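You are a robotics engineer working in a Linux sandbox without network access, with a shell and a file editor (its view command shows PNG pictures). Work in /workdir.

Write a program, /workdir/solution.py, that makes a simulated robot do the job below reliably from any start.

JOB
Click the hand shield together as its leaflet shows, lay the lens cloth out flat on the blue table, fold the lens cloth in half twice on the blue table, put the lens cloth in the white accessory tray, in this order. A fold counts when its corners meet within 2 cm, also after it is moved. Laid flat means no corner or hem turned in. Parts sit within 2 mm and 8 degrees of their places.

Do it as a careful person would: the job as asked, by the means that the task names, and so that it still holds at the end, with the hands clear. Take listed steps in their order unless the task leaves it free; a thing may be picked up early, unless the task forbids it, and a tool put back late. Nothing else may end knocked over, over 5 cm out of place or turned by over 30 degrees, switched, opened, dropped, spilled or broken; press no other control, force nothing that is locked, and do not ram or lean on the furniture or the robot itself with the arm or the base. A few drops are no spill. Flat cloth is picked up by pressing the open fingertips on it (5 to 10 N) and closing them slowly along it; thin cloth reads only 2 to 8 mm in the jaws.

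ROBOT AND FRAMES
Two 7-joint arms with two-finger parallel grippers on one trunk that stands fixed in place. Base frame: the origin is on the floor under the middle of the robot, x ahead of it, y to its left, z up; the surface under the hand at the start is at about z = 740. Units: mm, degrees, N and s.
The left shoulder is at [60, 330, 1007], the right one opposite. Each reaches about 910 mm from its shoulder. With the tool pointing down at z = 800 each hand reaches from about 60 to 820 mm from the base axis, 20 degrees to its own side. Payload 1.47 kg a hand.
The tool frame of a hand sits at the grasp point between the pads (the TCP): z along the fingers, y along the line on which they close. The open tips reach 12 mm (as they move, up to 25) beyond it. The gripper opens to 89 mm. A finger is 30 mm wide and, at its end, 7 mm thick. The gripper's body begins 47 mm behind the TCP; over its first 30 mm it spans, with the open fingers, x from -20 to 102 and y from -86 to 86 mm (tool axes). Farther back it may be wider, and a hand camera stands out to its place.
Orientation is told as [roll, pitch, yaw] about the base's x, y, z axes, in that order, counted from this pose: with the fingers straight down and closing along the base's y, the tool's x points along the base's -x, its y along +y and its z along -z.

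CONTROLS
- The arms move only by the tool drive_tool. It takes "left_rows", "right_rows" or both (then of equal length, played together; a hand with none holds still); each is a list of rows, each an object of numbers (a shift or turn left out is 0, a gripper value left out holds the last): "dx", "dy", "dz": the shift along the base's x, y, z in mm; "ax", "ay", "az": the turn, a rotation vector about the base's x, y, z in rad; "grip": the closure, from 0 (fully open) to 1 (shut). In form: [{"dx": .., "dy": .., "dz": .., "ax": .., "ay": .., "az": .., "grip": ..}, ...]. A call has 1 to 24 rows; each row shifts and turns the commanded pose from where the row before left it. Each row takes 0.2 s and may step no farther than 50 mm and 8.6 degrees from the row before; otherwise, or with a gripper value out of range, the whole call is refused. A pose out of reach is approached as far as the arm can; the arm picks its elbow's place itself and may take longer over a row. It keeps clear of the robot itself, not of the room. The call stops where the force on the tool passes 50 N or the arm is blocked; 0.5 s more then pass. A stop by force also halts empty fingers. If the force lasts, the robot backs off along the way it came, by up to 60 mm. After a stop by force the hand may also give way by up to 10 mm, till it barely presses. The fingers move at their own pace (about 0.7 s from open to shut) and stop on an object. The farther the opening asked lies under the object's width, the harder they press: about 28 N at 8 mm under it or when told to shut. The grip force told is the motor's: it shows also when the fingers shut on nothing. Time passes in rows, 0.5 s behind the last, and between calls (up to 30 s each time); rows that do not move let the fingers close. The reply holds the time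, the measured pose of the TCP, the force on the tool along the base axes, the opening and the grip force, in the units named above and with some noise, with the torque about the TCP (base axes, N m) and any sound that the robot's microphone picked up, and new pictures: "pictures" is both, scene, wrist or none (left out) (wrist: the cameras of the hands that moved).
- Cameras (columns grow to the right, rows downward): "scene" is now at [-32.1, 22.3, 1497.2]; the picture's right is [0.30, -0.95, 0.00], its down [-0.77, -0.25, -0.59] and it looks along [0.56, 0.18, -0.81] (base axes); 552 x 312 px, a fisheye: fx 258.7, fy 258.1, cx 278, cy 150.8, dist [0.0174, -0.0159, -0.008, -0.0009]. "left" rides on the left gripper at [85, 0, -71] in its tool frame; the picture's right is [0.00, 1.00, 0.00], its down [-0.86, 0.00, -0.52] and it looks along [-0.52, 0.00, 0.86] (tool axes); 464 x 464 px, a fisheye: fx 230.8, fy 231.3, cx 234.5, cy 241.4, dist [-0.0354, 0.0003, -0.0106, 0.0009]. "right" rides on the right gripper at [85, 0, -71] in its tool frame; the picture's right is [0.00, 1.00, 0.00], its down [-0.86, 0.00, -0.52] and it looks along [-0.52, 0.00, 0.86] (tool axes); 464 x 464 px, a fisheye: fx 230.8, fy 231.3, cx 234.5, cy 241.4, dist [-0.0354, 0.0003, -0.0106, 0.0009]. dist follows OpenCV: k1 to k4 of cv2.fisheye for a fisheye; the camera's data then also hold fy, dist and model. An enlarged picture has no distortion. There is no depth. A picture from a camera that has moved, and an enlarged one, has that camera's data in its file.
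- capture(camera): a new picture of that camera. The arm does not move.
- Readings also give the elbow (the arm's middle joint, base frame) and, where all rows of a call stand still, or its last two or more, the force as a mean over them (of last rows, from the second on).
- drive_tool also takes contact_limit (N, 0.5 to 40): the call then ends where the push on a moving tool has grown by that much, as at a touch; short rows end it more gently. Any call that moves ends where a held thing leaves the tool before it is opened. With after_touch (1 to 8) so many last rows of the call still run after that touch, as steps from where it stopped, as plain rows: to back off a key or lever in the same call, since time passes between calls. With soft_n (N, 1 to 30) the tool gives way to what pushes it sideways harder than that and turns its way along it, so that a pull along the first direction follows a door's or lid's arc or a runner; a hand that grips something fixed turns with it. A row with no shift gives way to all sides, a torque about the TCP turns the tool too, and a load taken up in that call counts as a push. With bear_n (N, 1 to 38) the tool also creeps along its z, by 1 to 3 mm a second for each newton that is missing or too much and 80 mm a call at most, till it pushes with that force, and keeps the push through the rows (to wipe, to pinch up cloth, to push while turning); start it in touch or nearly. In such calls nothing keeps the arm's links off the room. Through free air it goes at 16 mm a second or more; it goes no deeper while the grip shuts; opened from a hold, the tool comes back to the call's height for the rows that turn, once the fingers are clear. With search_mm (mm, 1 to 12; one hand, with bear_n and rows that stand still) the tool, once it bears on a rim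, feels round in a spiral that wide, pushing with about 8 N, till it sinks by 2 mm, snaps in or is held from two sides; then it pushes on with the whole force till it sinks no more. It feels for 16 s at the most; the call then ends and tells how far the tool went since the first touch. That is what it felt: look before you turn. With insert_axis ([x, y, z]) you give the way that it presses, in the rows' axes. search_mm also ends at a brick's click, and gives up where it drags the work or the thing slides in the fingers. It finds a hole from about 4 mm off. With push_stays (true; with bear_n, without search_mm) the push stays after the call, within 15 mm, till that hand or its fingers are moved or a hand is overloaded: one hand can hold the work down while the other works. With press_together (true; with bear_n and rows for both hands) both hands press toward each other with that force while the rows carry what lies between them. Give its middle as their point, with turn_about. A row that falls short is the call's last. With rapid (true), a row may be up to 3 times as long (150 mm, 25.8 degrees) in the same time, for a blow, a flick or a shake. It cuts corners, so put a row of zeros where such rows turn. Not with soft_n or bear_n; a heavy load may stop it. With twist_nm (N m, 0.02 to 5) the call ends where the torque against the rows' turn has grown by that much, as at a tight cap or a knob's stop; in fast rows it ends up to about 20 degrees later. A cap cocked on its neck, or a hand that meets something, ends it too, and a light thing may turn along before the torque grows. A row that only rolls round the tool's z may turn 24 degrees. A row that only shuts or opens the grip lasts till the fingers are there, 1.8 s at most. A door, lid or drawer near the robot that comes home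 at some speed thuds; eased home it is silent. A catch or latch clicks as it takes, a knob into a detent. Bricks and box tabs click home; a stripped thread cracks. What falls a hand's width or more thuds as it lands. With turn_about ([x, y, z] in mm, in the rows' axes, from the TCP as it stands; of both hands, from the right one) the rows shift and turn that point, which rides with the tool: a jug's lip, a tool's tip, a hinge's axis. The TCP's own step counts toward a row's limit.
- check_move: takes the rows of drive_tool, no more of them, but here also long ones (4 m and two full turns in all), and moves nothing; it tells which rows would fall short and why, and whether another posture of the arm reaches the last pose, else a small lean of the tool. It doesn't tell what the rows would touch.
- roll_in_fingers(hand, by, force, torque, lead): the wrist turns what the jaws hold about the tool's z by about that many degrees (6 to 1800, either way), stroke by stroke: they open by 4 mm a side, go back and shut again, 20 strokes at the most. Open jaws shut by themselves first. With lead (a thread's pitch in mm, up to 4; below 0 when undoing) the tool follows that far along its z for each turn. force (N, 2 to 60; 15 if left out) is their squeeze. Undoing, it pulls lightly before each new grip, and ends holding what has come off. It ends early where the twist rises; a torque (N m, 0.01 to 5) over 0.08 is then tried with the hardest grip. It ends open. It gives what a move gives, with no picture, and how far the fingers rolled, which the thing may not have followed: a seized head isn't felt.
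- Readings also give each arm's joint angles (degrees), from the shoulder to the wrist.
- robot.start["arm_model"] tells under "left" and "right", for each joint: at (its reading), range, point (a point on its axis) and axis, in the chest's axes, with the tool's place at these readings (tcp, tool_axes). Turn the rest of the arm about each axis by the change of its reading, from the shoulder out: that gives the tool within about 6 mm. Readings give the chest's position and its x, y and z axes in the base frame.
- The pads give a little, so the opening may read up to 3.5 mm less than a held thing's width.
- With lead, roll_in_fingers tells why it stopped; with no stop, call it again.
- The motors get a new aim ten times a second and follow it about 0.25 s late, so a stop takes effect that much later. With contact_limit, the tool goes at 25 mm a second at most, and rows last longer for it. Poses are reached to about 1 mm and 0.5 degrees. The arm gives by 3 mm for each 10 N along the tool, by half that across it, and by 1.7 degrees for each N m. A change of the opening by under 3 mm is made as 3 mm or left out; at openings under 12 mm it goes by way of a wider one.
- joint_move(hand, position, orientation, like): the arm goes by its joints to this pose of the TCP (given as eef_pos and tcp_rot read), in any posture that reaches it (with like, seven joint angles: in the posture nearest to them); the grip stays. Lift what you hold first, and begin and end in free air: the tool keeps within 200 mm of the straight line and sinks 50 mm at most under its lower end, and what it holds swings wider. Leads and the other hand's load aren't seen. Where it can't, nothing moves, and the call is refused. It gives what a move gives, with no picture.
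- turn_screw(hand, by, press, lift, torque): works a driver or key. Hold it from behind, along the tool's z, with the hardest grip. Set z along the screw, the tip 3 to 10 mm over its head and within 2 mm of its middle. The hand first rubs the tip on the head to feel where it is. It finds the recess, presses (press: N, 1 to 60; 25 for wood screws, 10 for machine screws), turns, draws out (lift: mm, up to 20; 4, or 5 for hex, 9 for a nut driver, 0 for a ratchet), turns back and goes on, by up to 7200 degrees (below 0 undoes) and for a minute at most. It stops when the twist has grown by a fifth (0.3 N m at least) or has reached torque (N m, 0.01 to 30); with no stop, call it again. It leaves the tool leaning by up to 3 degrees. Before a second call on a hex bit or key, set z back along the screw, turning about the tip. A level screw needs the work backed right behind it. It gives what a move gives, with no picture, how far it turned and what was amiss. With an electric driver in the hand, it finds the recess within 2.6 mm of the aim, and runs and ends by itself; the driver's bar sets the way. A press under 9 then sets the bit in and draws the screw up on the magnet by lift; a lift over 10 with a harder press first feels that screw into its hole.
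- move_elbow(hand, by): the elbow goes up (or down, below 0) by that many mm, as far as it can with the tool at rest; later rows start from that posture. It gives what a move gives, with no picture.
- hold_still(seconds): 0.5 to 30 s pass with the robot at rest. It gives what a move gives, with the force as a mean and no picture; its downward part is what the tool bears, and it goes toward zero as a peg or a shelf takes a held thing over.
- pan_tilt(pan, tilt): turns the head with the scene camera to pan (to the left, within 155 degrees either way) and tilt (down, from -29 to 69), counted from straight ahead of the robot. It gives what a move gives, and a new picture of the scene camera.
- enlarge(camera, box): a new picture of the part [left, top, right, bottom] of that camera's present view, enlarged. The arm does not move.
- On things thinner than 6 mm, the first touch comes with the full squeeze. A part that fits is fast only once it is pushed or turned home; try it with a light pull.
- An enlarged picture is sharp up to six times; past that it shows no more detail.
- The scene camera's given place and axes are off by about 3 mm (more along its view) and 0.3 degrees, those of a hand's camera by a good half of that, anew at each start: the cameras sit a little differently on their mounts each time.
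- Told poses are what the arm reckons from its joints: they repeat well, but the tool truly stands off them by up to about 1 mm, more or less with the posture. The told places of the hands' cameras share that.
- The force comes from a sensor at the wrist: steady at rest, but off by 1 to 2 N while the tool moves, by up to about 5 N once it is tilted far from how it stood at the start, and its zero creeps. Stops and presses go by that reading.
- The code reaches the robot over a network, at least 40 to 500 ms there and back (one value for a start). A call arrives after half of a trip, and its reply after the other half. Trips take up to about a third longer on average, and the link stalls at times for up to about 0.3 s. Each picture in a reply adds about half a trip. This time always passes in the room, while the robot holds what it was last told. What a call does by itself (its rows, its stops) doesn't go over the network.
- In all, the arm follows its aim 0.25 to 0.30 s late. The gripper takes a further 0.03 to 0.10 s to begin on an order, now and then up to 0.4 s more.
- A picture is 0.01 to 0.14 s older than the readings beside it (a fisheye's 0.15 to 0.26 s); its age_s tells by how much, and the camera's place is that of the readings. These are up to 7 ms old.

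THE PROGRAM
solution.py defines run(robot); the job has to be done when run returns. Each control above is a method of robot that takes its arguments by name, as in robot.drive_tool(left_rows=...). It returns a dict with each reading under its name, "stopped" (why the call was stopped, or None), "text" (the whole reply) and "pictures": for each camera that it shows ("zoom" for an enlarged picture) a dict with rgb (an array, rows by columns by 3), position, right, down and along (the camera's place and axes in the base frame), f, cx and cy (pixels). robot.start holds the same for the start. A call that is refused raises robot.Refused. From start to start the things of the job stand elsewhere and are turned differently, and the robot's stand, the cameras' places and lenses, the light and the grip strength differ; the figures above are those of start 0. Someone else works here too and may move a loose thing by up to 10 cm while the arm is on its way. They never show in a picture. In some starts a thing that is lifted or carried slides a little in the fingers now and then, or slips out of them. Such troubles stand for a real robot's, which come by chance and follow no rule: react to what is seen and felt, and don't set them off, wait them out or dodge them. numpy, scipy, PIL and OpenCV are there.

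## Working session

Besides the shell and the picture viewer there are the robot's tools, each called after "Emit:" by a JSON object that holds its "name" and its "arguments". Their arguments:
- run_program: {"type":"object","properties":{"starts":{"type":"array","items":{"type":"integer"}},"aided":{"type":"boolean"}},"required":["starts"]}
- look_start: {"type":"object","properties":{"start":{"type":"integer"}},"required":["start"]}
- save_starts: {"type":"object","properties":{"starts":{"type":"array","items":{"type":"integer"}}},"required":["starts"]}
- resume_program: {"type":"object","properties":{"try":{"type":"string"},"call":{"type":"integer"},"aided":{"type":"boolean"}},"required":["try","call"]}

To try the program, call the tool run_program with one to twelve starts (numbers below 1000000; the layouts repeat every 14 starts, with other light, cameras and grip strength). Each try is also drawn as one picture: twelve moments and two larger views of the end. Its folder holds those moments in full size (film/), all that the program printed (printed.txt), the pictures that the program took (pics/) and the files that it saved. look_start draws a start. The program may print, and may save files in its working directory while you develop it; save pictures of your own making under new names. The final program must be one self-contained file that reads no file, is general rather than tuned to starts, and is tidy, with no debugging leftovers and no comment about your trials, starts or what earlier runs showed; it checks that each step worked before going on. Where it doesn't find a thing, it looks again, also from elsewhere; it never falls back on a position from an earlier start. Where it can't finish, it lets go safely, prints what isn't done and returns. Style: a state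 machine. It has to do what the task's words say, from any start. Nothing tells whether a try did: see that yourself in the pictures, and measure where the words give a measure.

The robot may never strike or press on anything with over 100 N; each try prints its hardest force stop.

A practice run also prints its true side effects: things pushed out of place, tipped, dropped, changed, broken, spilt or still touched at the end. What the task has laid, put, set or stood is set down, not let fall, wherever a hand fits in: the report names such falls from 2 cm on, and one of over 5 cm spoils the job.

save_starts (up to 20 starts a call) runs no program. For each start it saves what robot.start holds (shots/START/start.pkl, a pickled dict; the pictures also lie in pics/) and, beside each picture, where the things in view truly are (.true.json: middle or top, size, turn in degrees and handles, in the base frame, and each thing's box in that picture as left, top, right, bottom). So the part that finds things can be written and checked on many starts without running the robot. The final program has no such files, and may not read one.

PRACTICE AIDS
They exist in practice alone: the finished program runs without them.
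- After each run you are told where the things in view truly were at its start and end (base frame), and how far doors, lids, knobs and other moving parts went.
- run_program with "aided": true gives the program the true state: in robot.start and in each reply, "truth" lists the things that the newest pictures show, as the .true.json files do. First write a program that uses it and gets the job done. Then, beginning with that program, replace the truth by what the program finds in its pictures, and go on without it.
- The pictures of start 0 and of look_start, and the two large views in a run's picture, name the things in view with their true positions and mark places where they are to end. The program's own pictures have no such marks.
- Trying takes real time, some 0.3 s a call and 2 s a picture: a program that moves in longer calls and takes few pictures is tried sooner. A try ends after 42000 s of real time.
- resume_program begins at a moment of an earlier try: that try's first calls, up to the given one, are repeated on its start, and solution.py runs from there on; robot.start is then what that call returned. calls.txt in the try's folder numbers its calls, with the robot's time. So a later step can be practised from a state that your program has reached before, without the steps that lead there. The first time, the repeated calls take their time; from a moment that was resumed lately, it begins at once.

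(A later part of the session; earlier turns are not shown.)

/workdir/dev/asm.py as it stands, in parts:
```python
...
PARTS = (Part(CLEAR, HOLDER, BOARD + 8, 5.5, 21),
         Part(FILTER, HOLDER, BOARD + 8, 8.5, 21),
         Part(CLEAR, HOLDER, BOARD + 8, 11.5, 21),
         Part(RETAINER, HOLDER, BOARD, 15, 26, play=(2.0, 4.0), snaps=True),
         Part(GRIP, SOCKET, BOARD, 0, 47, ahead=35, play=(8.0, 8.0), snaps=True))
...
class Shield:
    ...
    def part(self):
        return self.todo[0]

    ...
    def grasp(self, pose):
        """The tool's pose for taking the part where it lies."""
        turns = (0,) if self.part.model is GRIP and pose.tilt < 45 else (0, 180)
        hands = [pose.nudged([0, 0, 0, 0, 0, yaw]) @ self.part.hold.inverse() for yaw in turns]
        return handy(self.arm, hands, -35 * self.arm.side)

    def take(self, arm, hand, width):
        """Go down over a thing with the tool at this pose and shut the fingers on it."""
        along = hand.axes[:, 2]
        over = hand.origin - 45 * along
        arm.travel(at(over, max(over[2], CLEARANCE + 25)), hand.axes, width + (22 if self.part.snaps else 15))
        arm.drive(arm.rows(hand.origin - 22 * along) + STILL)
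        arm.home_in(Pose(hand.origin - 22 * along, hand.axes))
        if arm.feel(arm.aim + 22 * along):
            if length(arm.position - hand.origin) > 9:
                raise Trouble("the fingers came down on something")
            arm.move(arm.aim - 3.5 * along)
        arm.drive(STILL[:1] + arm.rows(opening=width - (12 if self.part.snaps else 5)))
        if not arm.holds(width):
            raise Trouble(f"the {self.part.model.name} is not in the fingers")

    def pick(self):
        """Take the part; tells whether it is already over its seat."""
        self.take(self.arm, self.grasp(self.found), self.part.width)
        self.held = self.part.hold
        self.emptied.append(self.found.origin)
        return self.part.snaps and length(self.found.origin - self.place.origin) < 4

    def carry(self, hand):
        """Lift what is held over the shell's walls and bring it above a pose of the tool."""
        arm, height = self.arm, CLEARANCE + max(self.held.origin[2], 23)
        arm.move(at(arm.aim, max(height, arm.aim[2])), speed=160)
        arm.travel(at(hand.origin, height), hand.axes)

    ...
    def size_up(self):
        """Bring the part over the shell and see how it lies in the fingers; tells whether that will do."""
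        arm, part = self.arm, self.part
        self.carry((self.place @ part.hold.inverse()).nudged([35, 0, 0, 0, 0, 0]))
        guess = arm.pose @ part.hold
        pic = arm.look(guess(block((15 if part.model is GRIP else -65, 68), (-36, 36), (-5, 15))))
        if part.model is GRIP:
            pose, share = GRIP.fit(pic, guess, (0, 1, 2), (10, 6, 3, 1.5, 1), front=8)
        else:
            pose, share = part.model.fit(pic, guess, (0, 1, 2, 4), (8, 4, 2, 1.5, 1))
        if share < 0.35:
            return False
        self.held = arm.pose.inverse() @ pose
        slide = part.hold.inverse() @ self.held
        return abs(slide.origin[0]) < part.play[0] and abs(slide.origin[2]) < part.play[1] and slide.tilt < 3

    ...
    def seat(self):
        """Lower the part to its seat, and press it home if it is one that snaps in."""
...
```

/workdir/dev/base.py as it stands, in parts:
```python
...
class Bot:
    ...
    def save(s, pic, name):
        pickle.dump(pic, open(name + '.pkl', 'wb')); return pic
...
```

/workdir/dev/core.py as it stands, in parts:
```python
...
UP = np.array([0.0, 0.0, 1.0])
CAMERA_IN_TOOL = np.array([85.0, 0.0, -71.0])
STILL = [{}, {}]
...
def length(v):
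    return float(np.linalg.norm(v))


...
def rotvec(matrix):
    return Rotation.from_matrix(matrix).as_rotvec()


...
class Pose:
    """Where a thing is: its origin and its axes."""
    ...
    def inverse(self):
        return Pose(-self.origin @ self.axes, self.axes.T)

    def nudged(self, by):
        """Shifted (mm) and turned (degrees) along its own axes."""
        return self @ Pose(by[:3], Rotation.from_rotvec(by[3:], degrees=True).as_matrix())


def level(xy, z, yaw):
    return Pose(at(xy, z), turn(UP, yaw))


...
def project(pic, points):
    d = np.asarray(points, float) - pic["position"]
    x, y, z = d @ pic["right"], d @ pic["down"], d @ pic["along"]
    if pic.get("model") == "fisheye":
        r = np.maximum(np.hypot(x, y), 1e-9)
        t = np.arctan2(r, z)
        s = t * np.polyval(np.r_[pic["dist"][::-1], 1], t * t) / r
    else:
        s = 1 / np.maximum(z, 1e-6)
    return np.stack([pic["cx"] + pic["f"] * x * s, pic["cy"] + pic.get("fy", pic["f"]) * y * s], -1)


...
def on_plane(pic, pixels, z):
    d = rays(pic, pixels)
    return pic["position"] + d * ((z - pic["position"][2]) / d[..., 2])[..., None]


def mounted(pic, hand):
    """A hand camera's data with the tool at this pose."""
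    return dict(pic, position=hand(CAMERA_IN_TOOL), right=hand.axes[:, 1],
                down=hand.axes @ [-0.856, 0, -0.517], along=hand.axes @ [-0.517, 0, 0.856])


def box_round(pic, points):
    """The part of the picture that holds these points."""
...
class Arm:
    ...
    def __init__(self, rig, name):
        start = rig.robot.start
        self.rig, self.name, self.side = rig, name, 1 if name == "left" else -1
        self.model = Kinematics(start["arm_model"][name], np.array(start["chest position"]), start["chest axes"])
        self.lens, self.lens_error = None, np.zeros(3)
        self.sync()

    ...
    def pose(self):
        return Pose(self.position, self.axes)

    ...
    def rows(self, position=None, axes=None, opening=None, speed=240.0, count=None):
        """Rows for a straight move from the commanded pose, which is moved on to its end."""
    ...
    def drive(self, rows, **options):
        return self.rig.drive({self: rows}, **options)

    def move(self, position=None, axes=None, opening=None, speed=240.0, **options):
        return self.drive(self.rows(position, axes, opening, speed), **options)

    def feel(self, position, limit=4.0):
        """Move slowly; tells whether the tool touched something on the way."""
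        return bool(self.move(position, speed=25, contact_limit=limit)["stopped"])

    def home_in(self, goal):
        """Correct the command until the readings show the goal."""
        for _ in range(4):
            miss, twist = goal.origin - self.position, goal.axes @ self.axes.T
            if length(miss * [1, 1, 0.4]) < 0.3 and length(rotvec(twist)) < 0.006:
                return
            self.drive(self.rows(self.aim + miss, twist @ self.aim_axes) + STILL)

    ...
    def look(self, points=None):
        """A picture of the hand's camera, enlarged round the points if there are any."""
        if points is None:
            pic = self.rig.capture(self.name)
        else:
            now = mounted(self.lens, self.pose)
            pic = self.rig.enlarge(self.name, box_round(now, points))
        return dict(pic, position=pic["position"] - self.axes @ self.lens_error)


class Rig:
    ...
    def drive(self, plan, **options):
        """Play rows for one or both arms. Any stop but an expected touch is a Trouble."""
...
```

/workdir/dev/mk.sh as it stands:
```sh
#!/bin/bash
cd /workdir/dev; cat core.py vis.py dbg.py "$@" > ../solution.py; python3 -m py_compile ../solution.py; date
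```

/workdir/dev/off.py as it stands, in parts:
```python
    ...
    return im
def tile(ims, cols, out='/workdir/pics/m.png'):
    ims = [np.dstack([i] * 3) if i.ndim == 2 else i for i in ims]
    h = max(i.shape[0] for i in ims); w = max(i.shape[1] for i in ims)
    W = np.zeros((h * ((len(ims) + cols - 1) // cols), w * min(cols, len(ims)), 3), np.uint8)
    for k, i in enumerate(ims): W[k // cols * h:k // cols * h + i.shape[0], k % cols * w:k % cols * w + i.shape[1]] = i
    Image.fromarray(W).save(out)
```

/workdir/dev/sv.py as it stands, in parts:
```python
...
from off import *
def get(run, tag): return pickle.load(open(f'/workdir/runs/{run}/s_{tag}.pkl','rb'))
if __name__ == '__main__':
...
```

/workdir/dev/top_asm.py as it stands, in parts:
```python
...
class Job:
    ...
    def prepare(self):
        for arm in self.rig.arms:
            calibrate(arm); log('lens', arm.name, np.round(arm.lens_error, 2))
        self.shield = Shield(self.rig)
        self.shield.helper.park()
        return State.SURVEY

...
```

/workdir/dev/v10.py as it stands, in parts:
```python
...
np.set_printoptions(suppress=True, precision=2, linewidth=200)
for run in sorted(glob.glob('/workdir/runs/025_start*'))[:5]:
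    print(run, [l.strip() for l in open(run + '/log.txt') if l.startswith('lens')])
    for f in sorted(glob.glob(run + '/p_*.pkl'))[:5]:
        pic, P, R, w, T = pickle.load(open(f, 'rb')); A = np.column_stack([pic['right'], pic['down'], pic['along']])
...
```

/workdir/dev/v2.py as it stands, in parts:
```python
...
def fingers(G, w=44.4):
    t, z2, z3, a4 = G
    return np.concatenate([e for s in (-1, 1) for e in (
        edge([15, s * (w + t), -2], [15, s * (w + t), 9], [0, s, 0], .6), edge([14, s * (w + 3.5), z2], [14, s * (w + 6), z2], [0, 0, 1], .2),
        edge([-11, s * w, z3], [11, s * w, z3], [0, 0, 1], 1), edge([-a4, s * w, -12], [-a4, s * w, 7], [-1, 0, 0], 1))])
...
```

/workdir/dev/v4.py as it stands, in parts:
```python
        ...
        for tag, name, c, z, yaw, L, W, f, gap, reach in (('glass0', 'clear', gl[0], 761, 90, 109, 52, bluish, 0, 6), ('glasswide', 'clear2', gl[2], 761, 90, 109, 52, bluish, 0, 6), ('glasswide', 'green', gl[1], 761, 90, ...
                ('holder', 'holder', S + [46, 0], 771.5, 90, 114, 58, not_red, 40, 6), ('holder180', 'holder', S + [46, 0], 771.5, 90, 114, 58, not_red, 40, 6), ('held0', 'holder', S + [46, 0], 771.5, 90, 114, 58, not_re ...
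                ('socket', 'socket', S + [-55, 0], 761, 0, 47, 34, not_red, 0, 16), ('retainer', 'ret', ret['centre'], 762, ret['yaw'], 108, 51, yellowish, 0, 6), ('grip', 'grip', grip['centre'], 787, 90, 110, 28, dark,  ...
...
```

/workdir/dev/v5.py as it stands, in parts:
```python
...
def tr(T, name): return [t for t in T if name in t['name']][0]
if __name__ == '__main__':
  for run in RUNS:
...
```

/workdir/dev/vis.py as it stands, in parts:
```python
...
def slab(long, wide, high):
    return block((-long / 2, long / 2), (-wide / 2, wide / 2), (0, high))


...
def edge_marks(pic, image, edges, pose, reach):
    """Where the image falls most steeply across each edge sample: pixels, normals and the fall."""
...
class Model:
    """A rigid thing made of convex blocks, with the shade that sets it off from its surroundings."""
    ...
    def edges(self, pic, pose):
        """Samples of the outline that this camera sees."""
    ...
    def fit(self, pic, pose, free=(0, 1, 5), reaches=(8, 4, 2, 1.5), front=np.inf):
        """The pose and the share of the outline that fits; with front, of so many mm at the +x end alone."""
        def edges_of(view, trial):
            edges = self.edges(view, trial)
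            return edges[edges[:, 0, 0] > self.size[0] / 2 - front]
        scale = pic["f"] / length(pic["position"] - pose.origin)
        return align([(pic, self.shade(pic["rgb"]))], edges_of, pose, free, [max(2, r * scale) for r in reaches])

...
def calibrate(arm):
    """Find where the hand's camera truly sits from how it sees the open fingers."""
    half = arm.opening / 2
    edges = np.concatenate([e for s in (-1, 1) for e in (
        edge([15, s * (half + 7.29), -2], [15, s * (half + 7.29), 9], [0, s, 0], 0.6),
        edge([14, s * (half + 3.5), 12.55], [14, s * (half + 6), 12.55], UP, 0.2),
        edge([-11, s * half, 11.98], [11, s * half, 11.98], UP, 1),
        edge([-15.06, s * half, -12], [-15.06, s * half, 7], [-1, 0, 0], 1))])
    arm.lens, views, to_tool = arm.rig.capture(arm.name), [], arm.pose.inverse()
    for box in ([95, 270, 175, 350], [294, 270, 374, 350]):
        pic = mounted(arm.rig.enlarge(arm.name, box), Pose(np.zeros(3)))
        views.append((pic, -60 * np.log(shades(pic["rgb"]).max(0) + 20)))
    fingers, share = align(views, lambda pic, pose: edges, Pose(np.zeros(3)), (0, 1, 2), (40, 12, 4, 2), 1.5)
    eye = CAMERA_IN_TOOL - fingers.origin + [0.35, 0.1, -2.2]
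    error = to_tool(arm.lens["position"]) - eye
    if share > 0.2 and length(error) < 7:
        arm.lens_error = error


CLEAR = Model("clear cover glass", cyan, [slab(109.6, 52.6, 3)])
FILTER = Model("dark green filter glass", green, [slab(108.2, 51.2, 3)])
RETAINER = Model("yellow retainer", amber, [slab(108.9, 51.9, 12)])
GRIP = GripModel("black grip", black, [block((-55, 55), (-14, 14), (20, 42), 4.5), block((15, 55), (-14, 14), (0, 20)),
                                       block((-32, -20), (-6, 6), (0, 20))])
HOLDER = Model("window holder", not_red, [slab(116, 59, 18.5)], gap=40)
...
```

```bash
cd /workdir/dev; python3 - <<'E'
s = open('core.py').read()
s = s.replace("self.lens, self.lens_error = None, np.zeros(3)", "self.lens, self.eye = None, CAMERA_IN_TOOL")
s = s.replace('''            now = mounted(self.lens, self.pose)
            pic = self.rig.enlarge(self.name, box_round(now, points))
        return dict(pic, position=pic["position"] - self.axes @ self.lens_error)''', '''            pic = self.rig.enlarge(self.name, box_round(mounted(self.lens, self.pose), points))
        return dict(pic, position=self.pose(self.eye))''')
s = s.replace('''            if length(miss * [1, 1, 0.4]) < 0.3 and length(rotvec(twist)) < 0.006:
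                return
            self.drive(self.rows(self.aim + miss, twist @ self.aim_axes) + STILL)''', '''            if length(miss[:2]) < 0.45 and length(rotvec(twist) * [0.5, 0.5, 1]) < 0.007:
                return
            self.drive(self.rows(self.aim + 0.8 * miss, Rotation.from_rotvec(0.8 * rotvec(twist)).as_matrix() @ self.aim_axes) + STILL)''')
open('core.py', 'w').write(s)
v = open('vis.py').read()
v = v.replace("arm.lens, views, to_tool = arm.rig.capture(arm.name), [], arm.pose.inverse()", "arm.lens, views = arm.rig.capture(arm.name), []")
a = v.index("    eye = CAMERA_IN_TOOL - fingers"); b = v.index("CLEAR = Model")
v = v[:a] + '''    if share > 0.2 and length(fingers.origin) < 9:
        arm.eye = CAMERA_IN_TOOL - fingers.origin + [0.35, 0.1, -2.2]


''' + v[b:]
open('vis.py', 'w').write(v)
s = open('top_asm.py').read().replace("np.round(arm.lens_error, 2)", "np.round(arm.eye - CAMERA_IN_TOOL, 2)"); open('top_asm.py', 'w').write(s)
s = open('asm.py').read()
s = s.replace('''        arm.drive(arm.rows(hand.origin - 22 * along) + STILL)
        arm.home_in(Pose(hand.origin - 22 * along, hand.axes))
        if arm.feel(arm.aim + 22 * along):''', '''        arm.move(hand.origin - 22 * along)
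        if arm.feel(hand.origin):''')
s = s.replace('''        self.take(self.arm, self.grasp(self.found), self.part.width)
        self.held = self.part.hold
''', '''        hand = self.grasp(self.found)
        self.take(self.arm, hand, self.part.width)
        self.held, self.found = self.part.hold, hand @ self.part.hold
''')
s = s.replace("self.carry((self.place @ part.hold.inverse()).nudged([35, 0, 0, 0, 0, 0]))", "self.carry(self.place @ part.hold.inverse() @ part.seat.inverse())")
open('asm.py', 'w').write(s)
E
./mk.sh asm.py top_asm.py; ls ../runs/025_start44/pics | head -20; cat > v11.py <<'E'
import sys, glob, pickle, json; sys.path.insert(0, '/workdir')
import solution as S; S.log = lambda *a: None
from solution import *
from PIL import Image
np.set_printoptions(suppress=True, precision=2, linewidth=200)
def load(path):
    p = json.load(open(path.replace('.png', '.json')))
    for k in ('position', 'right', 'down', 'along', 'dist'):
        if k in p: p[k] = np.array(p[k])
    p['rgb'] = np.array(Image.open(path).convert('RGB')); return p
def tile(ims, cols, out='/workdir/pics/m.png'):
    h = max(i.shape[0] for i in ims); w = max(i.shape[1] for i in ims)
    W = np.zeros((h * ((len(ims) + cols - 1) // cols), w * min(cols, len(ims)), 3), np.uint8)
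    for k, i in enumerate(ims): W[k // cols * h:k // cols * h + i.shape[0], k % cols * w:k % cols * w + i.shape[1]] = i
    Image.fromarray(W).save(out)
def eye_of(run, left):
    z = sorted(glob.glob(run + '/pics/*_zoom.png'))[:4]; z = z[:2] if left else z[2:]
    class A: opening = 88.8; name = ''; eye = None
    class R:
        capture = lambda c: None
        enlarge = lambda c, b: load(z.pop(0))
    A.rig = R; calibrate(A); return A.eye
def draw(im, pic, model, pose, front=1e9, colour=(0, 255, 0)):
    e = model.edges(pic, pose); e = e[e[:, 0, 0] > model.size[0] / 2 - front]
    for q in project(pic, pose(e[:, 0])): cv2.circle(im, tuple(np.round(q).astype(int).tolist()), 1, colour, -1)
    return im
def tr(T, name, near=None): return min((t for t in T if name in t['name']), key=lambda t: 0 if near is None else length(near - t['centre']))
if __name__ == '__main__':
  ims = []
  for run in sorted(glob.glob('/workdir/runs/025_start*')):
    eye = eye_of(run, int(run[-2:]) % 14 in (0, 2, 3, 6, 9, 10)); print(run, eye - CAMERA_IN_TOOL)
    for f in sorted(glob.glob(run + '/p_*.pkl')):
        pic, P, R, w, T = pickle.load(open(f, 'rb')); pic['position'] = P + R @ eye; hand = Pose(P, R); tag = f.split('/')[-1][2:-4]
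        if tag[:3] in ('002', '003'):
            m, t = (HOLDER, np.array(tr(T, 'hand sh')['centre']) + [46, 0, -13]) if tag[:3] == '002' else (CLEAR, np.array(tr(T, 'cover', pic['position'])['centre']) - UP)
            p, s = m.fit(pic, level(t, t[2], 90)); print('  ', tag, p.origin - t, round(p.yaw, 2), round(s, 2))
        if 'size_up' in tag or 'line_up' in tag:
            t = tr(T, 'glass', P); m = CLEAR if 'cover' in t['name'] else FILTER; g = hand @ PARTS[0].hold
            p, s = m.fit(pic, g, (0, 1, 2, 4), (8, 4, 2, 1.5, 1)); d = g.inverse() @ p
            print('  ', tag, m.name[:5], 'fit', d.origin, np.degrees(rotvec(d.axes))[1].round(1), round(s, 2), 'true', g.inverse()(t['centre']) - 1.5 * UP)
            if 'line_up' in tag:
                c = np.array(tr(T, 'hand sh')['centre']); h, s = HOLDER.fit(pic, level(c[:2] + [46, 0], 753, g.yaw), (0, 1), (4, 2, 1, .7), front=10); print('      holder', h.origin - c - [46, 0, -13], s)
                ims.append(draw(draw(pic['rgb'].copy(), pic, m, p), pic, HOLDER, h, 10, (255, 255, 0)))
  tile(ims, 4)
E
python3 v11.py
```

```text
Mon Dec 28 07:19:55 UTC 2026
000_left.json
000_left.png
000_right.json
000_right.png
000_scene.json
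000_scene.png
001_left.json
001_left.png
002_zoom.json
002_zoom.png
003_zoom.json
003_zoom.png
004_right.json
004_right.png
005_zoom.json
005_zoom.png
006_zoom.json
006_zoom.png
007_scene.json
007_scene.png
/workdir/runs/025_start42 [-0.44  1.   -0.07]
   002_measure_mount [ 0.06 -0.56  0.  ] 89.79 1.0
   003_find [ 0.38 -0.52  0.  ] 89.97 0.96
   004_size_up clear fit [-2.5   0.01 -1.26] 0.8 0.83 true [-1.13 -0.    0.1 ]
   008_size_up dark  fit [-1.4   0.06  3.81] -1.3 0.88 true [-0.7   0.17  3.8 ]
   012_size_up clear fit [-2.13  0.   -0.6 ] 0.7 0.82 true [-0.7  0.   0.3]
   013_line_up clear fit [-5.19 -0.07  1.32] 30.9 0.56 true [-0.67 -0.4  -0.09]
      holder [0.02 1.1  0.  ] 0.37662337662337664
   017_size_up dark  fit [-2.55  0.21  2.66] -1.3 0.77 true [-2.08 -0.25  3.11]
   021_size_up clear fit [-2.15  0.08 -1.23] 0.6 0.85 true [-0.67 -0.03  0.6 ]
   022_line_up clear fit [-5.2  -0.12  0.86] 30.9 0.56 true [-1.14  0.43 -0.19]
      holder [-0.22  0.93  0.  ] 0.38961038961038963
/workdir/runs/025_start43 [-0.21 -0.92  0.79]
   002_measure_mount [-0.67  0.31  0.  ] 90.11 1.0
   003_find [-0.82  0.57  0.  ] 90.32 1.0
/workdir/runs/025_start44 [-0.13 -1.3  -1.7 ]
   002_measure_mount [ 0.42 -0.85  0.  ] 89.85 1.0
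   003_find [ 0.13 -0.57  0.  ] 89.96 0.99
   004_size_up clear fit [-1.85  0.15 -1.46] 1.4 0.8 true [-0.73 -0.3   0.2 ]
   008_size_up clear fit [-2.62 -0.12 -1.  ] 0.5 0.86 true [-1.67  0.36  0.21]
   012_size_up clear fit [-2.61 -0.14 -1.52] 0.6 0.83 true [-1.4   0.25 -0.7 ]
   016_size_up clear fit [-2.23  0.07 -1.42] 0.6 0.92 true [-0.77  0.56 -0.5 ]
   020_size_up clear fit [-2.52  0.04 -1.52] 0.6 0.86 true [-2.06 -0.35 -0.8 ]
/workdir/runs/025_start45 [-1.63  1.54 -1.5 ]
   002_measure_mount [ 1.61 -0.04  0.  ] 90.07 1.0
   003_find [ 2.32 -0.03  0.  ] 90.21 1.0
   004_size_up dark  fit [-2.27 -0.2   2.55] 0.4 0.77 true [-0.7 -0.9  2.9]
   008_size_up clear fit [-1.87  0.28 -0.63] 0.6 0.87 true [ 0.2  -0.74 -0.4 ]
   012_size_up clear fit [-2.05  0.04 -1.4 ] 1.1 0.85 true [ 0.87 -0.73  0.2 ]
   016_size_up dark  fit [-0.87 -0.47  2.28] -0.2 0.74 true [ 1.08 -0.7   2.81]
   020_size_up dark  fit [-2.2  -0.24  2.44] -0.3 0.72 true [ 0.1  -0.43  3.4 ]
/workdir/runs/025_start46 [ 0.37 -1.29 -0.01]
   002_measure_mount [ 0.56 -1.19  0.  ] 89.6 1.0
   003_find [-0.   -0.82  0.  ] 89.85 1.0
/workdir/runs/025_start49 [ 1.09  1.18 -4.22]
   002_measure_mount [ 0.28 -0.09  0.  ] 89.93 1.0
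   003_find [ 1.14 -0.18  0.  ] 89.81 0.99
   004_size_up dark  fit [ 0.57 -0.57  1.98] 0.7 0.81 true [2.   0.27 2.8 ]
   008_size_up dark  fit [0.76 0.32 3.08] 1.1 0.81 true [1.89 0.02 3.59]
   012_size_up dark  fit [1.85 0.49 2.75] 1.0 0.72 true [2.64 0.74 3.29]
   016_size_up clear fit [-0.15  0.08  0.2 ] 0.5 0.82 true [ 1.47 -0.1   0.5 ]
   020_size_up dark  fit [-0.27  0.47  2.52] 1.0 0.73 true [1.37 0.55 3.3 ]
/workdir/runs/025_start52 [ 1.57  0.52 -1.72]
   002_measure_mount [ 1.   -0.18  0.  ] 89.81 1.0
   003_find [0.86 0.12 0.  ] 89.86 1.0
   004_size_up clear fit [-3.19  0.01 -0.72] 0.9 0.85 true [-1.83 -0.84  0.  ]
   008_size_up dark  fit [-2.02 -0.13  3.39] -0.3 0.85 true [-0.96 -0.12  3.8 ]
   009_line_up dark  fit [-4.4  -0.61  9.07] 30.9 0.54 true [-0.86 -0.25  3.79]
      holder [0.45 0.74 0.  ] 0.4805194805194805
   013_size_up dark  fit [-4.39 -0.24  2.41] -1.8 0.82 true [-3.2  -0.87  3.3 ]
   017_size_up clear fit [-3.69 -0.18 -1.15] 1.2 0.8 true [-1.87 -0.67  0.7 ]
   021_size_up dark  fit [-3.38 -0.07  2.3 ] -1.6 0.87 true [-2.27 -0.43  2.8 ]
/workdir/runs/025_start53 [ 0.67 -0.25  0.76]
   002_measure_mount [ 0.14 -0.17  0.  ] 90.02 1.0
   003_find [-0.15 -0.27  0.  ] 90.07 1.0
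   004_size_up clear fit [-1.59 -0.29 -0.96] 0.7 0.82 true [-0.03 -0.34 -0.9 ]
   008_size_up clear fit [-1.42 -0.29 -1.48] 0.5 0.82 true [ 0.2  -0.07 -0.7 ]
   012_size_up clear fit [-0.52 -0.23 -0.66] 0.1 0.82 true [ 0.87 -0.17  0.6 ]
   016_size_up clear fit [-1.   -0.11 -1.43] 0.8 0.83 true [ 1.2  -0.01  0.2 ]
   017_line_up clear fit [ 0.18 -0.55  9.89] 14.2 0.39 true [ 1.03  0.13 -0.41]
      holder [ 0.65 -0.96  0.  ] 0.45454545454545453
   021_size_up clear fit [-2.33 -0.45 -2.21] 1.2 0.79 true [-0.6   0.47  0.  ]
```

View /workdir/pics/m.png

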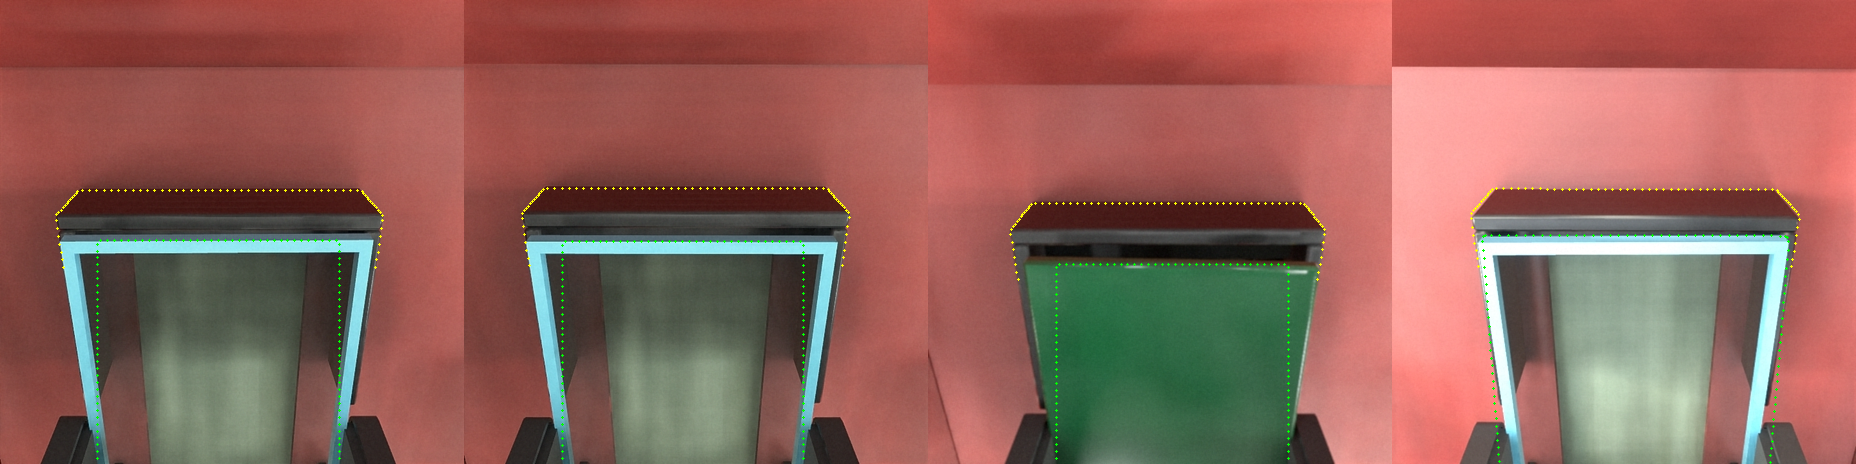

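```bash
cd /workdir/dev; cat > v12.py <<'E'
from v11 import *
D = []
for run in sorted(glob.glob('/workdir/runs/025_start*')):
    eye = eye_of(run, int(run[-2:]) % 14 in (0, 2, 3, 6, 9, 10))
    for f in sorted(glob.glob(run + '/p_*.pkl')):
        pic, P, R, w, T = pickle.load(open(f, 'rb')); pic['position'] = P + R @ eye; D.append((f, pic, Pose(P, R), T))
ims = []
for kind, shade in (('cover', cyan), ('filter', green)):
  for dims, z0 in (((109.6, 52.6, 3), 0), ((108, 51, 3), 0), ((108.6, 51.6, 3), 0), ((108, 51, .1), 2.9)):
    m = Model('m', shade, [slab(*dims) + z0 * UP]); out = []
    for f, pic, hand, T in D:
        if 'size_up' not in f: continue
        t = tr(T, 'glass', hand.origin)
        if kind not in t['name']: continue
        g = hand @ PARTS[0].hold; p, s = m.fit(pic, g, (0, 1, 2, 4), (8, 4, 2, 1.5, 1)); d = g.inverse() @ p
        out.append(np.r_[d.origin - (g.inverse()(t['centre']) - 1.5 * UP), np.degrees(rotvec(d.axes))[1], s])
        if dims == (108, 51, 3) and len(out) < 5: ims.append(draw(pic['rgb'].copy(), pic, m, p))
    print(kind, dims, np.mean(out, 0), np.std(out, 0))
RIM = Model('rim', not_red, [slab(116, 59, .1) + 18.4 * UP])
for f, pic, hand, T in D:
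    if 'line_up' in f:
        c = np.array(tr(T, 'hand sh')['centre'])
        for m in (RIM, Model('b', black, [slab(116, 59, 18.5)])):
            h, s = m.fit(pic, level(c[:2] + [46, 0], 753, hand.yaw), (0, 1), (4, 2, 1, .7), front=10); print(f[-30:], m.name, h.origin - c - [46, 0, -13], round(s, 2))
tile(ims, 4)
E
python3 v12.py
```

```text
cover (109.6, 52.6, 3) [-1.54  0.09 -1.11  0.74  0.84] [0.51 0.49 0.59 0.31 0.03]
cover (108, 51, 3) [ 0.39  0.12  1.42 -0.06  0.91] [0.48 0.49 0.52 0.2  0.05]
cover (108.6, 51.6, 3) [-0.36  0.11  0.42  0.28  0.88] [0.5  0.49 0.57 0.26 0.04]
cover (108, 51, 0.1) [1.2  0.1  1.45 0.44 0.87] [0.53 0.48 0.6  0.28 0.05]
filter (109.6, 52.6, 3) [-3.08  0.18 -2.91  0.55  0.75] [0.58 0.44 0.36 1.11 0.06]
filter (108, 51, 3) [-1.04  0.12 -0.22 -0.26  0.8 ] [0.55 0.4  0.25 1.05 0.05]
filter (108.6, 51.6, 3) [-1.81  0.15 -1.23  0.03  0.78] [0.58 0.41 0.29 1.05 0.06]
filter (108, 51, 0.1) [-0.19  0.15 -0.21  0.19  0.77] [0.62 0.41 0.3  0.97 0.05]
/025_start42/p_013_line_up.pkl rim [0.04 0.7  0.  ] 0.96
/025_start42/p_013_line_up.pkl b [0.01 0.72 0.  ] 0.6
/025_start42/p_022_line_up.pkl rim [-0.21  0.47  0.  ] 0.96
/025_start42/p_022_line_up.pkl b [-0.28  0.47  0.  ] 0.65
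/025_start52/p_009_line_up.pkl rim [0.44 0.41 0.  ] 0.96
/025_start52/p_009_line_up.pkl b [0.36 0.47 0.  ] 0.83
/025_start53/p_017_line_up.pkl rim [ 0.7  -1.02  0.  ] 0.96
/025_start53/p_017_line_up.pkl b [ 0.67 -1.06  0.  ] 0.68
```

View /workdir/pics/m.png

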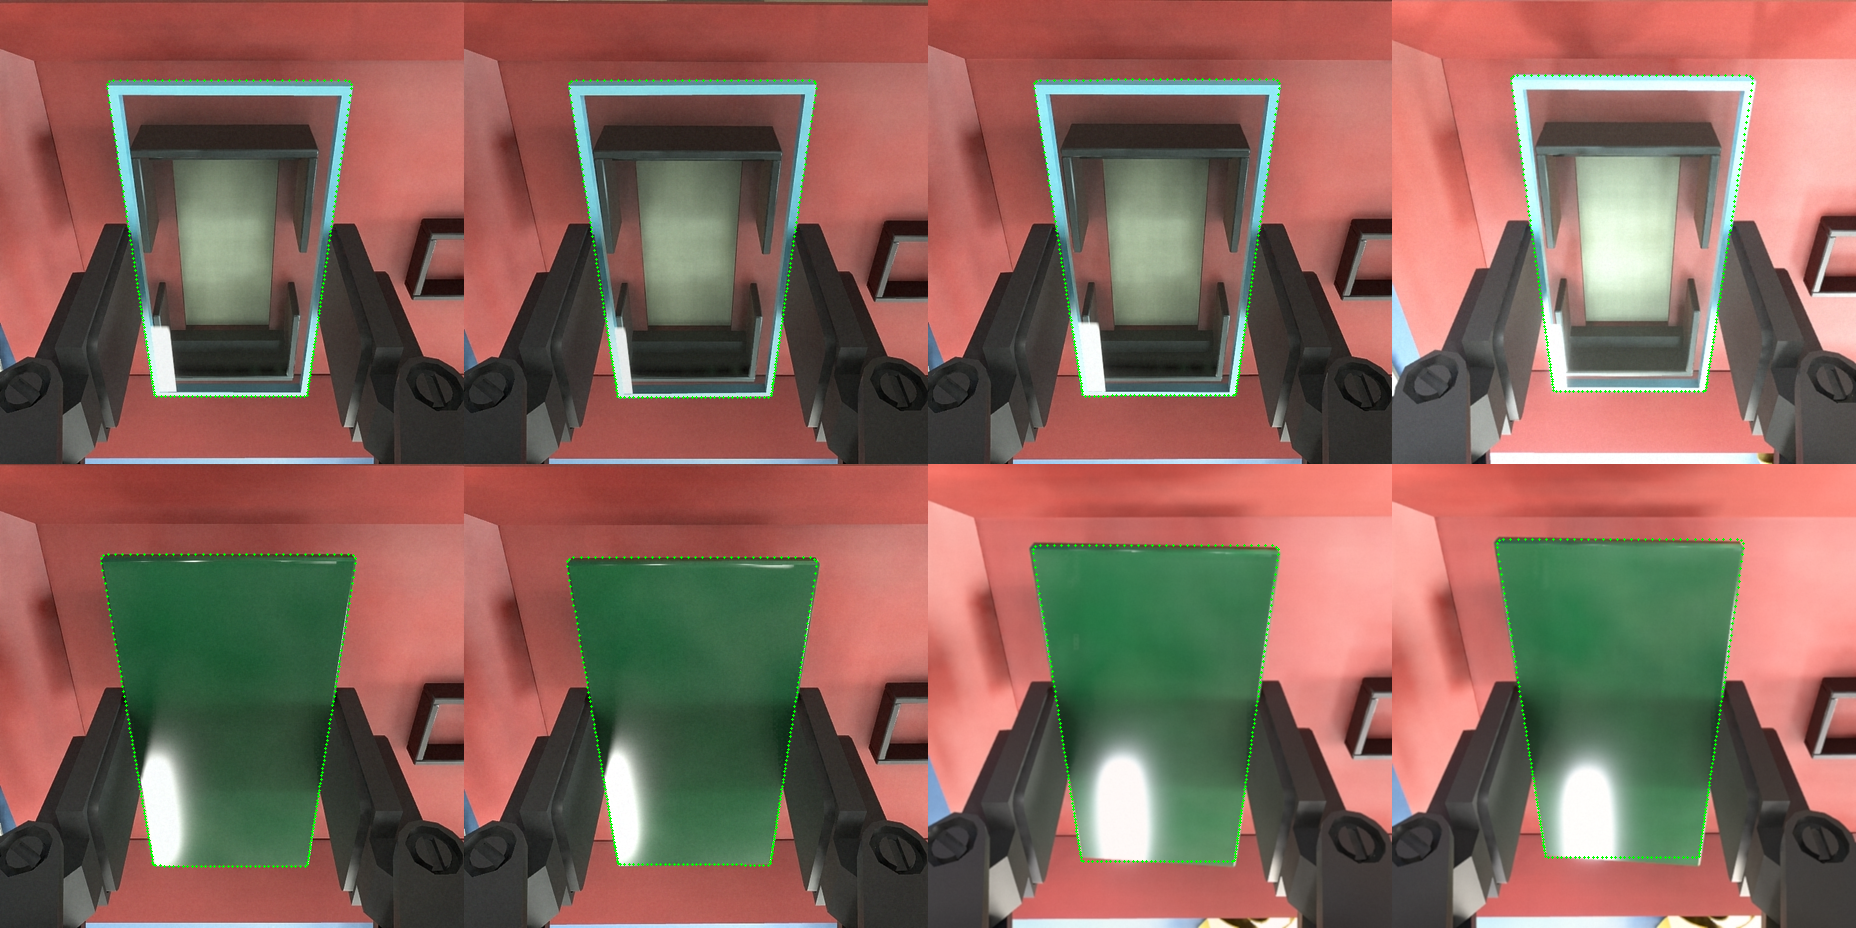

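```bash
cd /workdir/dev; cat > v13.py <<'E'
from v11 import *
RUNS = [f'/workdir/runs/024_start{s}' for s in (16, 17, 18, 19, 21, 23, 25, 27)]
def sides(pic, m, p, front=1e9):
    e = m.edges(pic, p); px, n, f = edge_marks(pic, m.shade(pic['rgb']), e, p, 6)
    top = p(m.size * UP)[2] if 0 else p(e[0, 0])[2]; q = p.inverse()(on_plane(pic, px, top)); out = []
    for ax in (0, 1):
        along = np.abs(e[:, 1, ax]) < .5
        out.append(np.median(q[along & (e[:, 0, ax] > 0), ax]) - np.median(q[along & (e[:, 0, ax] < 0), ax]))
    return out
ims = []
for tag, dims, z, dx, yaw in (('holder', (116, 59), 18.5, 46, 90), ('holder180', (116, 59), 18.5, 46, 90), ('socket', (47.5, 35.4), 9.5, -54, 0)):
    m = Model('m', not_red, [slab(*dims, .05) + z * UP], gap=40 if dx > 0 else 0); out = []
    for run in RUNS:
        left = int(run[-2:]) % 14 in (0, 2, 3, 6, 9, 10); eye = eye_of(run, left)
        pic, P, R, w, T = pickle.load(open(f'{run}/s_{tag}.pkl', 'rb')); pic['position'] = P + R @ eye
        c = np.array(tr(T, 'hand sh')['centre']); p, s = m.fit(pic, level(c[:2] + [dx, 0], 753, yaw), reaches=(4, 2, 1)); out.append(sides(pic, m, p) + [s, pic['f']])
        if len(out) < 3: ims.append(draw(pic['rgb'].copy(), pic, m, p))
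    print(tag, np.mean(out, 0), np.std(out, 0))
m = Model('m', amber, [slab(108.9, 51.9, 12)])
for dims in ((108.9, 51.9, 12), (108, 51, 12), (108.4, 51.4, 12)):
  m = Model('m', amber, [slab(*dims)]); out = []
  for run in RUNS:
    left = int(run[-2:]) % 14 in (0, 2, 3, 6, 9, 10); eye = eye_of(run, left)
    pic, P, R, w, T = pickle.load(open(f'{run}/s_held3z.pkl', 'rb')); pic['position'] = P + R @ eye; t = tr(T, 'retainer')
    if t['tilt'] > 2: continue
    g = Pose(P, R) @ PARTS[3].hold; p, s = m.fit(pic, g, (0, 1, 2, 4, 5), (8, 4, 2, 1.5, 1)); d = g.inverse() @ p
    out.append(np.r_[d.origin - (g.inverse()(t['centre']) - 6 * UP), np.degrees(rotvec(d.axes))[1:], s])
  print(dims, np.mean(out, 0), np.std(out, 0))
for run in RUNS:
    left = int(run[-2:]) % 14 in (0, 2, 3, 6, 9, 10); eye = eye_of(run, left)
    pic, P, R, w, T = pickle.load(open(f'{run}/s_held4z.pkl', 'rb')); pic['position'] = P + R @ eye; t = tr(T, 'grip')
    g = Pose(P, R) @ PARTS[4].hold; p, s = GRIP.fit(pic, g, (0, 1, 2), (10, 6, 3, 1.5, 1), front=8); d = g.inverse() @ p
    print('grip', d.origin, g.inverse()(t['centre']) - 21 * UP, round(s, 2)); ims.append(draw(pic['rgb'].copy(), pic, GRIP, p, 8))
    if run[-2:] in ('17', '19'): ims.append(pickle.load(open(f'{run}/s_near4.pkl', 'rb'))[0]['rgb'])
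tile(ims, 4)
E
python3 v13.py
```

```text
holder [115.9   58.92   1.   108.2 ] [0.32 0.13 0.   0.  ]
holder180 [115.89  58.86   1.   108.2 ] [0.46 0.15 0.   0.  ]
socket [ 47.41  35.32   1.   499.48] [0.14 0.11 0.   2.68]
(108.9, 51.9, 12) [-0.93  0.05 -0.21 -0.18  0.17  0.8 ] [0.67 0.12 0.59 1.07 0.26 0.07]
(108, 51, 12) [ 0.07  0.04  1.08 -0.6   0.17  0.82] [0.65 0.12 0.58 1.08 0.29 0.07]
(108.4, 51.4, 12) [-0.37  0.04  0.5  -0.42  0.17  0.81] [0.66 0.12 0.58 1.08 0.27 0.07]
grip [-1.14  0.28 11.91] [-0.77  0.06 10.13] 0.82
grip [-0.35 -0.08  0.39] [ 0.31  0.92 -1.17] 0.81
grip [ 0.36 -0.07  1.29] [ 1.55  0.06 -0.46] 0.79
grip [ 0.96 -0.12  6.22] [ 1.12 -0.09  3.92] 0.74
grip [-0.3  -0.01  0.46] [ 0.6   0.38 -1.5 ] 0.78
grip [-1.2  -0.01  4.17] [-0.26  0.07  2.04] 0.79
grip [-0.33 -0.34  1.81] [ 0.45 -0.08  0.86] 0.79
grip [-0.77 -0.    1.13] [ 0.15 -0.13 -0.64] 0.81
```

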